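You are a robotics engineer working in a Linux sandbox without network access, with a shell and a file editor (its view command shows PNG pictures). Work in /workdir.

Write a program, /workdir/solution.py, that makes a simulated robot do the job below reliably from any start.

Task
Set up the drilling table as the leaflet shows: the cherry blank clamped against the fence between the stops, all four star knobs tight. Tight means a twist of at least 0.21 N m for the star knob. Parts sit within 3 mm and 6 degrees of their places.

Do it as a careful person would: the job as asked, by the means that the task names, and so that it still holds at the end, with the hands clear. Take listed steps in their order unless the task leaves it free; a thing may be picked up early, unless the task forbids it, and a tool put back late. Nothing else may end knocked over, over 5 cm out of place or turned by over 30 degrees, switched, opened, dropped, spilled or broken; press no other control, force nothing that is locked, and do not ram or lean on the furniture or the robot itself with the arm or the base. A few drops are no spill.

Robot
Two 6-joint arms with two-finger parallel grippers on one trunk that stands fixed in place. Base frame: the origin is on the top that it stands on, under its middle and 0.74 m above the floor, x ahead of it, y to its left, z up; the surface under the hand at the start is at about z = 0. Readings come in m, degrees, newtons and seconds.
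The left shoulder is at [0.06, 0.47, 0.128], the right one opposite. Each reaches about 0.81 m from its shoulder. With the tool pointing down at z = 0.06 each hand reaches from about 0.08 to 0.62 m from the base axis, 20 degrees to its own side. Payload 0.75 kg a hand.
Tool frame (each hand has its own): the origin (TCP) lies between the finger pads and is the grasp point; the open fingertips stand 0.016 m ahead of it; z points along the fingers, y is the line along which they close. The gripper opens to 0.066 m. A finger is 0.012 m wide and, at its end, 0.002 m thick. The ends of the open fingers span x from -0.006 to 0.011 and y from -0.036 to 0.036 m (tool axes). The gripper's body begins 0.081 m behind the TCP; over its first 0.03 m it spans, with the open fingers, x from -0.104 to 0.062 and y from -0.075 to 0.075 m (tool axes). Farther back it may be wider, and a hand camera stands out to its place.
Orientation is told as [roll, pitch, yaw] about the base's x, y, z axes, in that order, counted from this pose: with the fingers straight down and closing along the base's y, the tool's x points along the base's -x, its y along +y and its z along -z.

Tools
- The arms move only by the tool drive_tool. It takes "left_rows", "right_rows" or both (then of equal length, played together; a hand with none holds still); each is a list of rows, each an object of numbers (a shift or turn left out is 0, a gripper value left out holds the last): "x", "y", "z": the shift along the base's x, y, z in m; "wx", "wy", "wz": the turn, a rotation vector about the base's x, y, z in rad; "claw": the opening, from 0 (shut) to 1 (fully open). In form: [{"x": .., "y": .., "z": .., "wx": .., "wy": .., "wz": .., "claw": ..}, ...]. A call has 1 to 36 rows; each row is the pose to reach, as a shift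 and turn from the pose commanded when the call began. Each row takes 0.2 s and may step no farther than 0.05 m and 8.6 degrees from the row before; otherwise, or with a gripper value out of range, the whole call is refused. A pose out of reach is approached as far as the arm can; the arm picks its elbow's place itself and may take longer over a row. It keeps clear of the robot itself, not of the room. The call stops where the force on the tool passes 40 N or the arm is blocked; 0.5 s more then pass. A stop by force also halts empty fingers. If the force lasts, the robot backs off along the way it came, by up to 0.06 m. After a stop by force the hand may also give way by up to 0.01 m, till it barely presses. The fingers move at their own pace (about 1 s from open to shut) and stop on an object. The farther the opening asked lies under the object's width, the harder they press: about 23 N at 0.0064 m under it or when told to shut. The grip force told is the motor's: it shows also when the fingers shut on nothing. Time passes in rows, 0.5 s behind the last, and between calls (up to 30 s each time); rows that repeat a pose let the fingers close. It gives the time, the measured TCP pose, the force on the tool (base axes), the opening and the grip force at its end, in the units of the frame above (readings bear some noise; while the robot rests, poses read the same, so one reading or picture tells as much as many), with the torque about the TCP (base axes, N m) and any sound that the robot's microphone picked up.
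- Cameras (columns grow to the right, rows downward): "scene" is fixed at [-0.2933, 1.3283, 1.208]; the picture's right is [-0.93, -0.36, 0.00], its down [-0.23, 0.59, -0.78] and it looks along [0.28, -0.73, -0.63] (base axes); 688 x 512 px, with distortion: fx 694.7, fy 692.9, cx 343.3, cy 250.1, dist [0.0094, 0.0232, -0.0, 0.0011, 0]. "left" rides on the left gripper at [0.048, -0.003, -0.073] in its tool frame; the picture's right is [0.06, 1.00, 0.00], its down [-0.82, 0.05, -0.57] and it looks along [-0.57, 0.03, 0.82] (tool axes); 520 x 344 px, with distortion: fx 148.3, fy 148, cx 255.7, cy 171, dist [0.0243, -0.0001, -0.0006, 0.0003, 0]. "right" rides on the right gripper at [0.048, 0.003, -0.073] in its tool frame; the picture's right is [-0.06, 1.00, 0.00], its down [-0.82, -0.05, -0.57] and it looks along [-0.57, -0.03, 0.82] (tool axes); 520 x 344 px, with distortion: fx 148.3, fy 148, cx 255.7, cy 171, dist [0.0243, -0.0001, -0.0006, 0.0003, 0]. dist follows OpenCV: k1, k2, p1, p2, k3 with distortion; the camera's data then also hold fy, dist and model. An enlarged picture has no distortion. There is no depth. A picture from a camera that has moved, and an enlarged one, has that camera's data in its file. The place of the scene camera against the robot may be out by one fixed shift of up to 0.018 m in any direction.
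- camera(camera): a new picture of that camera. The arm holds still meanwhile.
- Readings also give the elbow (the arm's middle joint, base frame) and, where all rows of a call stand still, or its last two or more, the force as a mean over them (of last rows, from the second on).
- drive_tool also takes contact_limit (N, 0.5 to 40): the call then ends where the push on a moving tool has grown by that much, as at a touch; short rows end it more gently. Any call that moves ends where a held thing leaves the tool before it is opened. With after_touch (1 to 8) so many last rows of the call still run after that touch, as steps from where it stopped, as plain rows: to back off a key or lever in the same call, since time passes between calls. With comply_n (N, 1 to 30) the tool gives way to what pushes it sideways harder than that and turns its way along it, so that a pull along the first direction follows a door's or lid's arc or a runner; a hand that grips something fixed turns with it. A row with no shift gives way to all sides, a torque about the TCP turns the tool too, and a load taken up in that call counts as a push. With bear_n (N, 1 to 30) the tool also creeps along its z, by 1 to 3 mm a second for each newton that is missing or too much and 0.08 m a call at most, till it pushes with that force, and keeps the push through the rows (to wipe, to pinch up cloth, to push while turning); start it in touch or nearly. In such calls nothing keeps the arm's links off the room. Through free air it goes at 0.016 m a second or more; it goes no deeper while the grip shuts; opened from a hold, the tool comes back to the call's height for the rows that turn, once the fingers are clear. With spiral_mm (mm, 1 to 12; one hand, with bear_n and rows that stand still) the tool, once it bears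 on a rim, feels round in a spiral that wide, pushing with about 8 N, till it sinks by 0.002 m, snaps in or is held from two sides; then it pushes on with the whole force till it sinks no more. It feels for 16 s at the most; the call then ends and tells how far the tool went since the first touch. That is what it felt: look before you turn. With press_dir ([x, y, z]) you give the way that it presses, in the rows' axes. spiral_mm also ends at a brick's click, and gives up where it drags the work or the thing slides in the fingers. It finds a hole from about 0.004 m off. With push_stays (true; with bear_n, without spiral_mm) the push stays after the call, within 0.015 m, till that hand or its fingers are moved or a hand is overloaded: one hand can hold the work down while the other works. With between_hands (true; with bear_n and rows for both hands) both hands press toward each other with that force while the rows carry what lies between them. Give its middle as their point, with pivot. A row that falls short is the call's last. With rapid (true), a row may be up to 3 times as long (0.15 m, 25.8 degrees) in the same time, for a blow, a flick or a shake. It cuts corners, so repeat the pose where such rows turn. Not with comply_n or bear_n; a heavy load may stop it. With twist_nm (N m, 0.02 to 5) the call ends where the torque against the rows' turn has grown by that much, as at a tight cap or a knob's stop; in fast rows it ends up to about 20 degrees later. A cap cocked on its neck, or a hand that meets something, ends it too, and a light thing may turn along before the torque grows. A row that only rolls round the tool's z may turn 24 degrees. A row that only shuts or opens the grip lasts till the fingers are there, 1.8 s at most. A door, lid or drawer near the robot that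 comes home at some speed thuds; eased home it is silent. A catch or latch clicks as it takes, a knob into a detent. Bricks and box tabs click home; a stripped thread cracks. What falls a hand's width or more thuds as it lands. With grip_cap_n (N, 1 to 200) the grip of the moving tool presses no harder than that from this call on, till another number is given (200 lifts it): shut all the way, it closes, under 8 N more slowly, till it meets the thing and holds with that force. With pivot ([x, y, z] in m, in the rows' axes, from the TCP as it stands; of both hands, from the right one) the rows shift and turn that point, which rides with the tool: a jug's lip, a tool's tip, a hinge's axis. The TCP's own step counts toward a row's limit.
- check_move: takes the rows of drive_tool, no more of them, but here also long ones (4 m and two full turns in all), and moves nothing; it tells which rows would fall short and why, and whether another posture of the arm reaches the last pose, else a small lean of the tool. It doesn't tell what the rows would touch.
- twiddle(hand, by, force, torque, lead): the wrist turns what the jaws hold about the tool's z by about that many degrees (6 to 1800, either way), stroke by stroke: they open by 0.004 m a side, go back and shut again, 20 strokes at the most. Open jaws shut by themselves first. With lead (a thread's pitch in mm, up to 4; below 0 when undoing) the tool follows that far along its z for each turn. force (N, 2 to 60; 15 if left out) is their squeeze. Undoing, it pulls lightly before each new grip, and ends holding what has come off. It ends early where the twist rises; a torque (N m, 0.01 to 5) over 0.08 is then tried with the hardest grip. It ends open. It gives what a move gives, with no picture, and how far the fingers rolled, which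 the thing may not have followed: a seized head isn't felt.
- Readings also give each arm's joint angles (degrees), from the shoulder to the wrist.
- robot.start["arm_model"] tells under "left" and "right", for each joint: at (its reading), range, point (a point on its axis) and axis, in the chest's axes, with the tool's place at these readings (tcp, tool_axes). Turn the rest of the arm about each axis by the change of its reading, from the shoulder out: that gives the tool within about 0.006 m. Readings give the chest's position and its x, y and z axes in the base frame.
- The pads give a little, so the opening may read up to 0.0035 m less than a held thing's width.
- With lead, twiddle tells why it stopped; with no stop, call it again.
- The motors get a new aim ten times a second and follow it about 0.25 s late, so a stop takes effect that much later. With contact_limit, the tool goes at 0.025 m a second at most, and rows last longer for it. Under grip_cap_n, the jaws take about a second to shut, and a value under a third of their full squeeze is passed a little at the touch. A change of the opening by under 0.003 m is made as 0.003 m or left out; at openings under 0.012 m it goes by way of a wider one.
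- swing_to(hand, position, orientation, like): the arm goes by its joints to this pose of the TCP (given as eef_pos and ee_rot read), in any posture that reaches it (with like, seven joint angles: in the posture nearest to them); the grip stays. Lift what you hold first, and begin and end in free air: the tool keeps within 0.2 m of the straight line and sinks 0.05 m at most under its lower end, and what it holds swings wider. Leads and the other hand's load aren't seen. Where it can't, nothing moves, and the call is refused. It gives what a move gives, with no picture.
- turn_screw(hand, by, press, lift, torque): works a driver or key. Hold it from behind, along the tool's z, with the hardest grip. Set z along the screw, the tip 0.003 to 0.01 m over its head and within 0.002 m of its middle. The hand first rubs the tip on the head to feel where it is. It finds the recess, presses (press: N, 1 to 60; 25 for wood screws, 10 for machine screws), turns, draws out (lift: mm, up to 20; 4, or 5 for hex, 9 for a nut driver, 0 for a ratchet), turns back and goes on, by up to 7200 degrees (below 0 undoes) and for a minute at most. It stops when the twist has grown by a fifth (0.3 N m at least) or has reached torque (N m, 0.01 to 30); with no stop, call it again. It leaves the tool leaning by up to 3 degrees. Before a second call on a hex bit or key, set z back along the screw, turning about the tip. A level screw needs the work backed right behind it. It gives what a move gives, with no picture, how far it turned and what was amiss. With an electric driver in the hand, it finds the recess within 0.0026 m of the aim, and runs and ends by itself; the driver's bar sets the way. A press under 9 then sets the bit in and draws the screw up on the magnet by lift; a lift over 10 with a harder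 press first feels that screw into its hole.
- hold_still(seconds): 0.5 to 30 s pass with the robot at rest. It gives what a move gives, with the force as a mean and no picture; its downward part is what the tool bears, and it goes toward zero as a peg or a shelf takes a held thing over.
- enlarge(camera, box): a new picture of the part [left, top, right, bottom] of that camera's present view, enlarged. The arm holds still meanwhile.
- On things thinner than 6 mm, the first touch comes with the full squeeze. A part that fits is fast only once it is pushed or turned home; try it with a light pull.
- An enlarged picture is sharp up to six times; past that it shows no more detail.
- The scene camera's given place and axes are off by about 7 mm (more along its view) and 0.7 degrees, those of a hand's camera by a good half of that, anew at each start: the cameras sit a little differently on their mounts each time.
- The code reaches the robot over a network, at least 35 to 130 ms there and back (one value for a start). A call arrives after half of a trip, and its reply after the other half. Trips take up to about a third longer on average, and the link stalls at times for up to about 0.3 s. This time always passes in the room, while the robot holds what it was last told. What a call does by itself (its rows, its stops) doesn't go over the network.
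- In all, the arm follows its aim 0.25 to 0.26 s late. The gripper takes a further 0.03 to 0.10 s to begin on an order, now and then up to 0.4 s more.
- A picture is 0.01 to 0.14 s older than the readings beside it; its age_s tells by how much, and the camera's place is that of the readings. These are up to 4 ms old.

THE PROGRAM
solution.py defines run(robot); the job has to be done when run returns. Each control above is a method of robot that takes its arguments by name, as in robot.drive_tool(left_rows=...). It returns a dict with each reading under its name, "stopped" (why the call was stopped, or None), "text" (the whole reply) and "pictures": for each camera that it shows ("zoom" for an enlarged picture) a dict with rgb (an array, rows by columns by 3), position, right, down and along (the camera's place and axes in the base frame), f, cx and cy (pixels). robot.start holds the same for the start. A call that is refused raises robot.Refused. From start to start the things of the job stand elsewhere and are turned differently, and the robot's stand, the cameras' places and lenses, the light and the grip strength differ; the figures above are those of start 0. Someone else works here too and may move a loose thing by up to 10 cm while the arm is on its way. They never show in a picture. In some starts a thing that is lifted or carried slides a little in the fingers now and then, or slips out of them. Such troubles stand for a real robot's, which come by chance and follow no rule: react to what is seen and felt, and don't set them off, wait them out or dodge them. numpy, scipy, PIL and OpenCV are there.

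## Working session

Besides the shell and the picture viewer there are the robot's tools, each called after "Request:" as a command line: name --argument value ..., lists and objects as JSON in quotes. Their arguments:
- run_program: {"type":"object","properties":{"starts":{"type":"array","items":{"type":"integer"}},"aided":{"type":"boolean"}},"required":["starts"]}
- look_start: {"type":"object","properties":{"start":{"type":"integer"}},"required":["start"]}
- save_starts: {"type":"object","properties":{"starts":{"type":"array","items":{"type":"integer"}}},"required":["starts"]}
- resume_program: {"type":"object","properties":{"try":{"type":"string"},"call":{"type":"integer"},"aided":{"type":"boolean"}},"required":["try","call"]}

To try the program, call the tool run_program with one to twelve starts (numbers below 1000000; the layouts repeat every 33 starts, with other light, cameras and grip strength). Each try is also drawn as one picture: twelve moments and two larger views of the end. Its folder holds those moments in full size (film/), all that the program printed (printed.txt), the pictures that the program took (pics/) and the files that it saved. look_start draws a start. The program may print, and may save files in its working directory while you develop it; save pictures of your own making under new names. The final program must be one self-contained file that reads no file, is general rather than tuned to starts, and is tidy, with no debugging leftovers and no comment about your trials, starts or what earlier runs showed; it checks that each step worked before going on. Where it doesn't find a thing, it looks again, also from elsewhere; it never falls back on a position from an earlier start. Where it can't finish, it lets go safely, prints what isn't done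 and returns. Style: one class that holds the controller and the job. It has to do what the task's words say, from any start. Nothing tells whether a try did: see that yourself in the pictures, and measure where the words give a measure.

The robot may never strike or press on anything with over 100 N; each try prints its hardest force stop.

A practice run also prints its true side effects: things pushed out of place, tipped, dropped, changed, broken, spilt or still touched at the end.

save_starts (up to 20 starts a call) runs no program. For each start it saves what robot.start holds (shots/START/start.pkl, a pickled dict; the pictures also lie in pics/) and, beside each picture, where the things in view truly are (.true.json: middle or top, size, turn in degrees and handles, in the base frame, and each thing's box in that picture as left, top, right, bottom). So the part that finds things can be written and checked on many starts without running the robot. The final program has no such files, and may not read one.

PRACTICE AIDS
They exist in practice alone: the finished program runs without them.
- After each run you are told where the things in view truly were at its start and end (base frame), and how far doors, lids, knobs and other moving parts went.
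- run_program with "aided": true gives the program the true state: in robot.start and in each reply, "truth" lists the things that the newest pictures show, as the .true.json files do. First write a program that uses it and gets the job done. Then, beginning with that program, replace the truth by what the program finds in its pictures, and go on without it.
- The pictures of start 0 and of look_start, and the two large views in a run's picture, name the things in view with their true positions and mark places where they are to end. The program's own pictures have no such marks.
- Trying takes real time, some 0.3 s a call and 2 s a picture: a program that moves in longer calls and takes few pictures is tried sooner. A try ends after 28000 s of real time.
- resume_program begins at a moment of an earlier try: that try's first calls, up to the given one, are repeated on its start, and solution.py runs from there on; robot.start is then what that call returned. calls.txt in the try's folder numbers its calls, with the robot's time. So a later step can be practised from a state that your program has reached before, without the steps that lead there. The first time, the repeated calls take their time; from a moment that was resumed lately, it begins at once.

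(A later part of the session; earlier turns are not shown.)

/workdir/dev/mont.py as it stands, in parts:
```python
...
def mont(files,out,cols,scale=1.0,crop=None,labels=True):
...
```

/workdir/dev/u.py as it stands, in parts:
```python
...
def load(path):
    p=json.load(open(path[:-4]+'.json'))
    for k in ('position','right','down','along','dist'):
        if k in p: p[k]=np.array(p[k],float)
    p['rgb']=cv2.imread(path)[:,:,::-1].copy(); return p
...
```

Request:
run_program --starts '[0,1,2,3,4,5,8,10]' --aided true

```text
start 0: the program ran to its end; ended at 641 s after 285 calls; force stops 0; side effects: none; picture: runs/031_start0/film.png
truly, at the start (base frame, m): drilling table middle [0.395, 0.06, 0.044], turned -90.0 degrees; backer insert middle [0.453, 0.463, 0.009], turned -73.0 degrees; maple fence middle [0.224, 0.021, 0.029], turned -87.0 degrees; cherry rail blank middle [0.338, 0.324, 0.01], turned -5.0 degrees; stop block middle [0.535, 0.332, 0.029], turned 1.0 degrees; walnut riser middle [0.413, -0.427, 0.015], turned -55.0 degrees; hold-down arm middle [0.067, -0.151, 0.008], turned 15.0 degrees; stop block middle [0.276, 0.416, 0.029], turned 102.0 degrees; walnut riser middle [0.121, -0.045, 0.015], turned 125.0 degrees; hold-down arm middle [0.134, -0.254, 0.008], turned -128.0 degrees; star knob middle [0.22, -0.263, 0.011], turned -108.0 degrees; star knob middle [0.202, -0.335, 0.011], turned -85.0 degrees; star knob middle [0.288, -0.281, 0.011], turned -71.0 degrees; star knob middle [0.346, -0.376, 0.011], turned -5.0 degrees; drilling table leaflet middle [0.67, -0.041, 0.133], turned -87.0 degrees
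truly, at the end (base frame, m): drilling table middle [0.395, 0.06, 0.044], turned -90.0 degrees; backer insert middle [0.433, 0.472, 0.009], turned -72.0 degrees; maple fence middle [0.225, 0.021, 0.029], turned -88.0 degrees; cherry rail blank middle [0.164, 0.222, 0.043], turned -39.0 degrees; stop block middle [0.538, 0.349, 0.029], turned 2.0 degrees; walnut riser middle [0.514, -0.445, 0.015], turned -57.0 degrees; hold-down arm middle [0.384, -0.276, 0.008], turned -45.0 degrees; stop block middle [0.296, 0.381, 0.029], turned 90.0 degrees; walnut riser middle [0.388, 0.116, 0.045], turned 172.0 degrees; hold-down arm middle [0.139, -0.254, 0.008], turned -125.0 degrees; star knob middle [0.285, -0.419, 0.011], turned -21.0 degrees; star knob middle [0.337, -0.325, 0.015], turned 4.0 degrees; star knob middle [0.454, -0.469, 0.011], turned -143.0 degrees; star knob middle [0.343, -0.377, 0.011], turned -14.0 degrees
cpu 63 calls 286

start 1: the program ran to its end; ended at 683 s after 302 calls; force stops 0; side effects: none; picture: runs/031_start1/film.png
truly, at the start (base frame, m): drilling table middle [0.395, 0.06, 0.044], turned -90.0 degrees; backer insert middle [0.471, 0.479, 0.009], turned -173.0 degrees; maple fence middle [0.219, 0.014, 0.029], turned 87.0 degrees; cherry rail blank middle [0.392, 0.282, 0.01], turned -5.0 degrees; stop block middle [0.058, 0.266, 0.029], turned -43.0 degrees; walnut riser middle [0.166, -0.265, 0.015], turned 69.0 degrees; hold-down arm middle [0.382, -0.373, 0.008], turned 173.0 degrees; stop block middle [0.355, 0.536, 0.029], turned 101.0 degrees; walnut riser middle [0.477, -0.192, 0.015], turned -73.0 degrees; hold-down arm middle [0.578, -0.235, 0.008], turned -154.0 degrees; star knob middle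 [0.244, -0.255, 0.011], turned -60.0 degrees; star knob middle [0.271, -0.41, 0.011], turned 87.0 degrees; star knob middle [0.328, -0.268, 0.011], turned -150.0 degrees; star knob middle [0.247, -0.321, 0.011], turned -19.0 degrees; drilling table leaflet middle [0.686, 0.14, 0.133], turned -95.0 degrees
truly, at the end (base frame, m): drilling table middle [0.395, 0.06, 0.044], turned -90.0 degrees; backer insert middle [0.53, 0.5, 0.009], turned -171.0 degrees; maple fence middle [0.55, -0.46, 0.029], turned 28.0 degrees; cherry rail blank middle [0.395, 0.269, 0.028], turned -7.0 degrees; stop block middle [0.196, 0.361, 0.015], turned 162.0 degrees; walnut riser middle [0.103, -0.231, 0.015], turned 81.0 degrees; hold-down arm middle [0.464, -0.368, 0.008], turned -160.0 degrees; stop block middle [0.301, 0.492, 0.015], turned 80.0 degrees; walnut riser middle [0.429, -0.468, 0.015], turned -98.0 degrees; hold-down arm middle [0.523, -0.215, 0.008], turned -157.0 degrees; star knob middle [0.444, -0.406, 0.011], turned -109.0 degrees; star knob middle [0.191, 0.173, 0.011], turned 60.0 degrees; star knob middle [0.502, -0.308, 0.011], turned 119.0 degrees; star knob middle [0.288, -0.358, 0.011], turned -28.0 degrees
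cpu 62 calls 303

start 2: the program ran to its end; ended at 641 s after 296 calls; force stops 0; side effects: dt stop was dropped, not set down; dt stop was dropped, not set down; dt arm was dropped, not set down; picture: runs/031_start2/film.png
truly, at the start (base frame, m): drilling table middle [0.395, 0.06, 0.044], turned -90.0 degrees; backer insert middle [0.599, 0.384, 0.009], turned 44.0 degrees; maple fence middle [0.186, 0.028, 0.029], turned -95.0 degrees; cherry rail blank middle [0.336, 0.28, 0.01], turned -179.0 degrees; stop block middle [0.085, 0.124, 0.029], turned -37.0 degrees; walnut riser middle [0.11, -0.233, 0.015], turned -48.0 degrees; hold-down arm middle [0.446, -0.207, 0.008], turned 106.0 degrees; stop block middle [0.384, 0.4, 0.029], turned -74.0 degrees; walnut riser middle [0.173, -0.356, 0.015], turned -122.0 degrees; hold-down arm middle [0.275, -0.422, 0.008], turned 84.0 degrees; star knob middle [0.238, -0.254, 0.011], turned -108.0 degrees; star knob middle [0.26, -0.339, 0.011], turned -70.0 degrees; star knob middle [0.414, -0.332, 0.011], turned -53.0 degrees; star knob middle [0.352, -0.234, 0.011], turned 90.0 degrees; drilling table leaflet middle [0.685, 0.09, 0.133], turned -83.0 degrees
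truly, at the end (base frame, m): drilling table middle [0.395, 0.06, 0.044], turned -90.0 degrees; backer insert middle [0.6, 0.445, 0.009], turned 57.0 degrees; maple fence middle [0.548, -0.622, 0.02], turned -172.0 degrees; cherry rail blank middle [0.371, 0.159, 0.068], turned 170.0 degrees; stop block middle [0.17, 0.16, 0.015], turned -35.0 degrees; walnut riser middle [0.092, -0.222, 0.015], turned -46.0 degrees; hold-down arm middle [0.338, -0.054, 0.038], turned 133.0 degrees; stop block middle [0.384, 0.401, 0.029], turned -74.0 degrees; walnut riser middle [0.499, -0.326, 0.015], turned -155.0 degrees; hold-down arm middle [0.48, -0.221, 0.008], turned 114.0 degrees; star knob middle [0.319, -0.405, 0.011], turned -153.0 degrees; star knob middle [0.379, -0.419, 0.015], turned -98.0 degrees; star knob middle [0.36, -0.265, 0.015], turned 72.0 degrees; star knob middle [0.343, -0.23, 0.011], turned 77.0 degrees; drilling table leaflet middle [0.685, 0.09, 0.133], turned -83.0 degrees
cpu 60 calls 297

start 3: the program ran to its end; ended at 480 s after 185 calls; force stops 0; side effects: none; picture: runs/031_start3/film.png
truly, at the start (base frame, m): drilling table middle [0.395, 0.06, 0.044], turned -90.0 degrees; backer insert middle [0.418, 0.485, 0.009], turned -37.0 degrees; maple fence middle [0.212, 0.09, 0.029], turned -87.0 degrees; cherry rail blank middle [0.4, 0.333, 0.01], turned -172.0 degrees; stop block middle [0.212, 0.376, 0.029], turned -165.0 degrees; walnut riser middle [0.481, -0.188, 0.015], turned 174.0 degrees; hold-down arm middle [0.14, -0.159, 0.008], turned 9.0 degrees; stop block middle [0.308, 0.46, 0.029], turned 109.0 degrees; walnut riser middle [0.364, -0.205, 0.017], turned -8.0 degrees; hold-down arm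 middle [0.386, -0.409, 0.008], turned 11.0 degrees; star knob middle [0.119, -0.253, 0.011], turned 175.0 degrees; star knob middle [0.244, -0.367, 0.011], turned -86.0 degrees; star knob middle [0.389, -0.31, 0.011], turned -42.0 degrees; star knob middle [0.311, -0.282, 0.011], turned -5.0 degrees; drilling table leaflet middle [0.648, 0.001, 0.133], turned -86.0 degrees
truly, at the end (base frame, m): drilling table middle [0.395, 0.06, 0.044], turned -90.0 degrees; backer insert middle [0.452, 0.438, 0.009], turned -36.0 degrees; maple fence middle [0.262, 0.091, 0.027], turned -90.0 degrees; cherry rail blank middle [0.436, 0.265, 0.01], turned 176.0 degrees; stop block middle [0.212, 0.376, 0.029], turned -165.0 degrees; walnut riser middle [0.544, -0.276, 0.015], turned 171.0 degrees; hold-down arm middle [0.14, -0.159, 0.008], turned 9.0 degrees; stop block middle [0.308, 0.46, 0.029], turned 109.0 degrees; walnut riser middle [0.445, -0.282, 0.015], turned 112.0 degrees; hold-down arm middle [0.477, -0.2, 0.008], turned 14.0 degrees; star knob middle [0.119, -0.253, 0.011], turned 175.0 degrees; star knob middle [0.244, -0.367, 0.011], turned -86.0 degrees; star knob middle [0.389, -0.31, 0.011], turned -42.0 degrees; star knob middle [0.311, -0.282, 0.011], turned -5.0 degrees; drilling table leaflet middle [0.648, 0.001, 0.133], turned -86.0 degrees
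Traceback (most recent call last):
  File "solution.py", line 1674, in run
    try: experiment(spy)
         ~~~~~~~~~~^^^^^
  File "solution.py", line 1749, in experiment
    arm.held=None; used.append(best[1]); job.parts.remove(part)
                                         ~~~~~~~~~~~~~~~~^^^^^^
ValueError: list.remove(x): x not in list
cpu 72 calls 186

start 4: the program ran to its end; ended at 661 s after 299 calls; force stops 0; side effects: none; picture: runs/031_start4/film.png
truly, at the start (base frame, m): drilling table middle [0.395, 0.06, 0.044], turned -90.0 degrees; backer insert middle [0.381, 0.428, 0.009], turned -65.0 degrees; maple fence middle [0.2, 0.073, 0.029], turned -101.0 degrees; cherry rail blank middle [0.357, 0.33, 0.01], turned 0.0 degrees; stop block middle [0.18, 0.307, 0.029], turned -1.0 degrees; walnut riser middle [0.249, -0.391, 0.015], turned 10.0 degrees; hold-down arm middle [0.48, -0.167, 0.008], turned 130.0 degrees; stop block middle [0.506, 0.519, 0.029], turned -88.0 degrees; walnut riser middle [0.432, -0.37, 0.015], turned -84.0 degrees; hold-down arm middle [0.08, -0.117, 0.008], turned -81.0 degrees; star knob middle [0.141, -0.186, 0.011], turned -59.0 degrees; star knob middle [0.211, -0.328, 0.011], turned -91.0 degrees; star knob middle [0.423, -0.274, 0.011], turned -66.0 degrees; star knob middle [0.366, -0.372, 0.011], turned -65.0 degrees; drilling table leaflet middle [0.686, 0.092, 0.133], turned -79.0 degrees
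truly, at the end (base frame, m): drilling table middle [0.395, 0.06, 0.044], turned -90.0 degrees; backer insert middle [0.364, 0.468, 0.009], turned -62.0 degrees; maple fence middle [0.149, 0.054, 0.02], turned -88.0 degrees; cherry rail blank middle [0.431, 0.263, 0.01], turned 0.0 degrees; stop block middle [0.164, 0.27, 0.029], turned -5.0 degrees; walnut riser middle [0.367, -0.462, 0.015], turned -23.0 degrees; hold-down arm middle [0.513, -0.222, 0.008], turned 117.0 degrees; stop block middle [0.523, 0.517, 0.029], turned -87.0 degrees; walnut riser middle [0.466, -0.465, 0.015], turned 88.0 degrees; hold-down arm middle [0.246, -0.076, 0.019], turned -113.0 degrees; star knob middle [0.0, -0.147, 0.011], turned 53.0 degrees; star knob middle [0.243, -0.41, 0.011], turned 38.0 degrees; star knob middle [0.559, -0.467, 0.011], turned -84.0 degrees; star knob middle [0.349, -0.373, 0.011], turned -60.0 degrees
cpu 63 calls 300

start 5: the program ran to its end; ended at 684 s after 316 calls; force stops 0; side effects: none; picture: runs/031_start5/film.png
truly, at the start (base frame, m): drilling table middle [0.395, 0.06, 0.044], turned -90.0 degrees; backer insert middle [0.677, 0.281, 0.009], turned -153.0 degrees; maple fence middle [0.191, 0.065, 0.029], turned 102.0 degrees; cherry rail blank middle [0.281, 0.301, 0.01], turned 3.0 degrees; stop block middle [0.371, 0.476, 0.029], turned -125.0 degrees; walnut riser middle [0.321, -0.3, 0.015], turned -151.0 degrees; hold-down arm middle [0.438, -0.176, 0.008], turned -96.0 degrees; stop block middle [0.221, 0.404, 0.029], turned 149.0 degrees; walnut riser middle [0.188, -0.181, 0.015], turned 137.0 degrees; hold-down arm middle [0.423, -0.312, 0.008], turned -55.0 degrees; star knob middle [0.23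, -0.256, 0.011], turned -86.0 degrees; star knob middle [0.174, -0.31, 0.011], turned 174.0 degrees; star knob middle [0.372, -0.231, 0.011], turned -61.0 degrees; star knob middle [0.339, -0.379, 0.011], turned -4.0 degrees; drilling table leaflet middle [0.681, -0.025, 0.133], turned -80.0 degrees
truly, at the end (base frame, m): drilling table middle [0.395, 0.06, 0.044], turned -90.0 degrees; backer insert middle [0.056, 0.191, 0.009], turned 29.0 degrees; maple fence middle [0.232, 0.069, 0.034], turned 100.0 degrees; cherry rail blank middle [0.385, 0.28, 0.01], turned -5.0 degrees; stop block middle [0.47, 0.53, 0.015], turned -27.0 degrees; walnut riser middle [0.314, -0.438, 0.02], turned 48.0 degrees; hold-down arm middle [0.443, -0.163, 0.008], turned -88.0 degrees; stop block middle [0.24, 0.402, 0.029], turned 150.0 degrees; walnut riser middle [0.573, -0.287, 0.015], turned 154.0 degrees; hold-down arm middle [0.421, -0.314, 0.008], turned -63.0 degrees; star knob middle [0.222, -0.385, 0.011], turned 123.0 degrees; star knob middle [0.599, -0.443, 0.011], turned -66.0 degrees; star knob middle [0.356, -0.134, 0.011], turned 81.0 degrees; star knob middle [0.545, -0.348, 0.017], turned -42.0 degrees; drilling table leaflet middle [0.681, -0.025, 0.133], turned -80.0 degrees
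cpu 63 calls 317

start 8: the program ran to its end; ended at 640 s after 292 calls; force stops 0; side effects: none; picture: runs/031_start8/film.png
truly, at the start (base frame, m): drilling table middle [0.395, 0.06, 0.044], turned -90.0 degrees; backer insert middle [0.515, 0.441, 0.009], turned 28.0 degrees; maple fence middle [0.241, 0.074, 0.029], turned -92.0 degrees; cherry rail blank middle [0.474, 0.293, 0.01], turned 2.0 degrees; stop block middle [0.159, 0.338, 0.029], turned 28.0 degrees; walnut riser middle [0.105, -0.169, 0.015], turned -152.0 degrees; hold-down arm middle [0.135, -0.062, 0.008], turned 146.0 degrees; stop block middle [0.377, 0.393, 0.029], turned -44.0 degrees; walnut riser middle [0.121, -0.312, 0.015], turned -11.0 degrees; hold-down arm middle [0.403, -0.257, 0.008], turned -62.0 degrees; star knob middle [0.174, -0.244, 0.011], turned -107.0 degrees; star knob middle [0.241, -0.379, 0.011], turned -67.0 degrees; star knob middle [0.378, -0.179, 0.011], turned -56.0 degrees; star knob middle [0.335, -0.391, 0.011], turned -29.0 degrees; drilling table leaflet middle [0.7, 0.004, 0.133], turned -96.0 degrees
truly, at the end (base frame, m): drilling table middle [0.395, 0.06, 0.044], turned -90.0 degrees; backer insert middle [0.517, 0.439, 0.009], turned 34.0 degrees; maple fence middle [0.46, -0.424, 0.029], turned -140.0 degrees; cherry rail blank middle [0.417, 0.187, 0.04], turned -13.0 degrees; stop block middle [0.127, 0.287, 0.029], turned 5.0 degrees; walnut riser middle [0.249, 0.067, 0.015], turned -80.0 degrees; hold-down arm middle [0.35, 0.507, 0.008], turned 56.0 degrees; stop block middle [0.365, 0.377, 0.029], turned -35.0 degrees; walnut riser middle [0.122, -0.291, 0.015], turned -10.0 degrees; hold-down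 arm middle [0.412, -0.249, 0.008], turned -67.0 degrees; star knob middle [0.34, -0.357, 0.011], turned -156.0 degrees; star knob middle [0.453, -0.333, 0.015], turned -178.0 degrees; star knob middle [0.441, -0.172, 0.011], turned 158.0 degrees; star knob middle [0.484, -0.346, 0.011], turned -40.0 degrees
cpu 61 calls 293

start 10: the program ran to its end; ended at 665 s after 303 calls; force stops 0; side effects: none; picture: runs/031_start10/film.png
truly, at the start (base frame, m): drilling table middle [0.395, 0.01, 0.044], turned -90.0 degrees; backer insert middle [0.432, 0.367, 0.009], turned 24.0 degrees; maple fence middle [0.24, 0.004, 0.029], turned -89.0 degrees; cherry rail blank middle [0.339, 0.277, 0.01], turned -2.0 degrees; stop block middle [0.156, 0.11, 0.029], turned 167.0 degrees; walnut riser middle [0.447, -0.238, 0.015], turned -87.0 degrees; hold-down arm middle [0.541, -0.361, 0.008], turned -39.0 degrees; stop block middle [0.078, 0.278, 0.029], turned -11.0 degrees; walnut riser middle [0.29, -0.443, 0.015], turned -61.0 degrees; hold-down arm middle [0.529, -0.232, 0.008], turned 25.0 degrees; star knob middle [0.236, -0.323, 0.011], turned -89.0 degrees; star knob middle [0.154, -0.303, 0.011], turned -86.0 degrees; star knob middle [0.36, -0.322, 0.011], turned -64.0 degrees; star knob middle [0.364, -0.428, 0.011], turned -39.0 degrees; drilling table leaflet middle [0.688, 0.097, 0.133], turned -99.0 degrees
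truly, at the end (base frame, m): drilling table middle [0.395, 0.01, 0.044], turned -90.0 degrees; backer insert middle [0.445, 0.357, 0.009], turned 24.0 degrees; maple fence middle [0.518, 0.59, 0.02], turned -3.0 degrees; cherry rail blank middle [0.452, 0.171, 0.04], turned -4.0 degrees; stop block middle [0.188, 0.048, 0.029], turned 175.0 degrees; walnut riser middle [0.447, -0.252, 0.015], turned -101.0 degrees; hold-down arm middle [0.524, -0.369, 0.011], turned 34.0 degrees; stop block middle [0.188, 0.271, 0.015], turned 11.0 degrees; walnut riser middle [0.408, -0.219, 0.015], turned -54.0 degrees; hold-down arm middle [0.517, -0.492, 0.008], turned -4.0 degrees; star knob middle [-0.067, -0.319, 0.011], turned 37.0 degrees; star knob middle [0.297, -0.444, 0.011], turned -142.0 degrees; star knob middle [0.353, -0.151, 0.041], turned -49.0 degrees; star knob middle [0.364, -0.427, 0.011], turned -40.0 degrees
cpu 63 calls 304
```

```bash
cd /workdir; python3 - <<'E'
import glob,collections,re
C=collections.defaultdict(list)
for d in sorted(glob.glob('runs/031_*')):
    for l in open(d+'/trace.txt',errors='ignore'):
        if l.startswith('TRUTH'):
            t=eval(l[6:]); C[t['name']].append('%s:%d/%d'%(d[14:],t['tilt'],t['centre'][2]*1000))
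for k,v in C.items(): print(k,len(v),' '.join(v))
E
grep -a -c DROPPED runs/031_*/trace.txt
```

```text
backer insert 9 0:0/9 1:0/9 10:0/9 2:1/40 2:0/9 2:1/121 4:0/9 5:180/9 8:0/9
stop block 16 0:0/29 0:0/29 1:90/15 1:90/15 10:90/15 10:0/29 2:90/15 2:0/29 4:0/29 4:0/142 4:0/29 4:0/64 5:90/15 5:0/29 8:0/29 8:0/29
cherry rail blank 7 0:16/43 1:90/28 10:0/40 2:18/68 4:0/10 5:0/10 8:0/40
walnut riser 14 0:0/45 0:5/15 1:0/15 1:0/15 10:19/15 10:0/15 2:0/15 2:0/15 4:180/15 4:0/15 5:19/15 5:90/20 8:0/15 8:0/15
maple fence 7 0:0/29 1:0/29 10:90/20 2:90/20 4:90/20 5:47/34 8:0/29
hold-down arm 18 0:0/8 0:0/8 1:0/8 1:0/8 10:90/11 10:0/8 2:0/8 2:0/38 4:0/8 4:154/19 5:0/8 5:0/41 5:0/122 5:0/8 8:0/8 8:0/43 8:0/136 8:180/8
star knob 34 0:0/48 0:54/15 0:0/11 0:0/11 0:180/11 0:0/123 1:180/11 1:0/123 1:0/44 1:180/11 1:0/11 1:0/11 10:0/41 10:180/11 10:0/46 10:1/115 10:0/11 10:0/11 2:54/15 2:0/11 2:54/15 2:0/11 4:0/11 4:180/11 4:0/11 4:180/11 5:180/11 5:90/17 5:180/11 5:180/11 8:0/11 8:0/11 8:47/15 8:180/11
runs/031_start0/trace.txt:11
runs/031_start1/trace.txt:13
runs/031_start10/trace.txt:13
runs/031_start2/trace.txt:12
runs/031_start3/trace.txt:4
runs/031_start4/trace.txt:13
runs/031_start5/trace.txt:13
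runs/031_start8/trace.txt:12
```

```bash
cd /workdir && cat dev/mont.py; cat > dev/d1.py <<'E'
import sys,glob,os,pickle; sys.path.insert(0,'/workdir/dev')
from mont import mont
import cv2,numpy as np
def files(d):
    log=pickle.load(open(d+'/log.pkl','rb'))
    fs=sorted([f for f in glob.glob(d+'/pics/*.png') if not f.split('/')[-1].startswith('000')],key=lambda f:int(f.split('/')[-1].split('_')[0]))
    need=[n for n,(name,k,r) in enumerate(log) if n and r.get('pictures')]
    return log,dict(zip(need[::-1],fs[::-1])) if len(fs)>=len(need) else dict(zip(need,fs))
if __name__=='__main__':
    ims=[]
    for d in sorted(glob.glob('/workdir/runs/031_*')):
        log,F=files(d)
        for l in open(d+'/trace.txt',errors='ignore'):
            if l.startswith('VIEW'):
                n=int(l.split()[1]); im=cv2.imread(F[n]); im=(255*(im/255)**.7).astype(np.uint8); im=cv2.resize(im,(520,344))
                cv2.putText(im,d[-2:]+' '+l[5:28],(3,24),0,0.8,(0,255,255),2); ims.append(im)
    print(len(ims)); mont(ims[:42],'/workdir/v/m1.png',6,0.55)
E
python3 dev/d1.py
```

```text
import sys, cv2, numpy as np
def mont(files,out,cols,scale=1.0,crop=None,labels=True):
    ims=[]
    for f in files:
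        im=cv2.imread(f) if isinstance(f,str) else f
        if crop: im=im[crop[1]:crop[3],crop[0]:crop[2]]
        im=cv2.resize(im,None,fx=scale,fy=scale,interpolation=cv2.INTER_CUBIC if scale>1 else cv2.INTER_AREA)
        if labels and isinstance(f,str): cv2.putText(im,f[-30:],(3,12),0,0.4,(0,255,255),1)
        ims.append(im)
    h=max(i.shape[0] for i in ims); w=max(i.shape[1] for i in ims)
    rows=(len(ims)+cols-1)//cols
    M=np.zeros((rows*h,cols*w,3),np.uint8)
    for k,i in enumerate(ims): M[k//cols*h:k//cols*h+i.shape[0],k%cols*w:k%cols*w+i.shape[1]]=i
    cv2.imwrite(out,M)
if __name__=='__main__':
    mont(sys.argv[4:],sys.argv[1],int(sys.argv[2]),float(sys.argv[3]))
39
```

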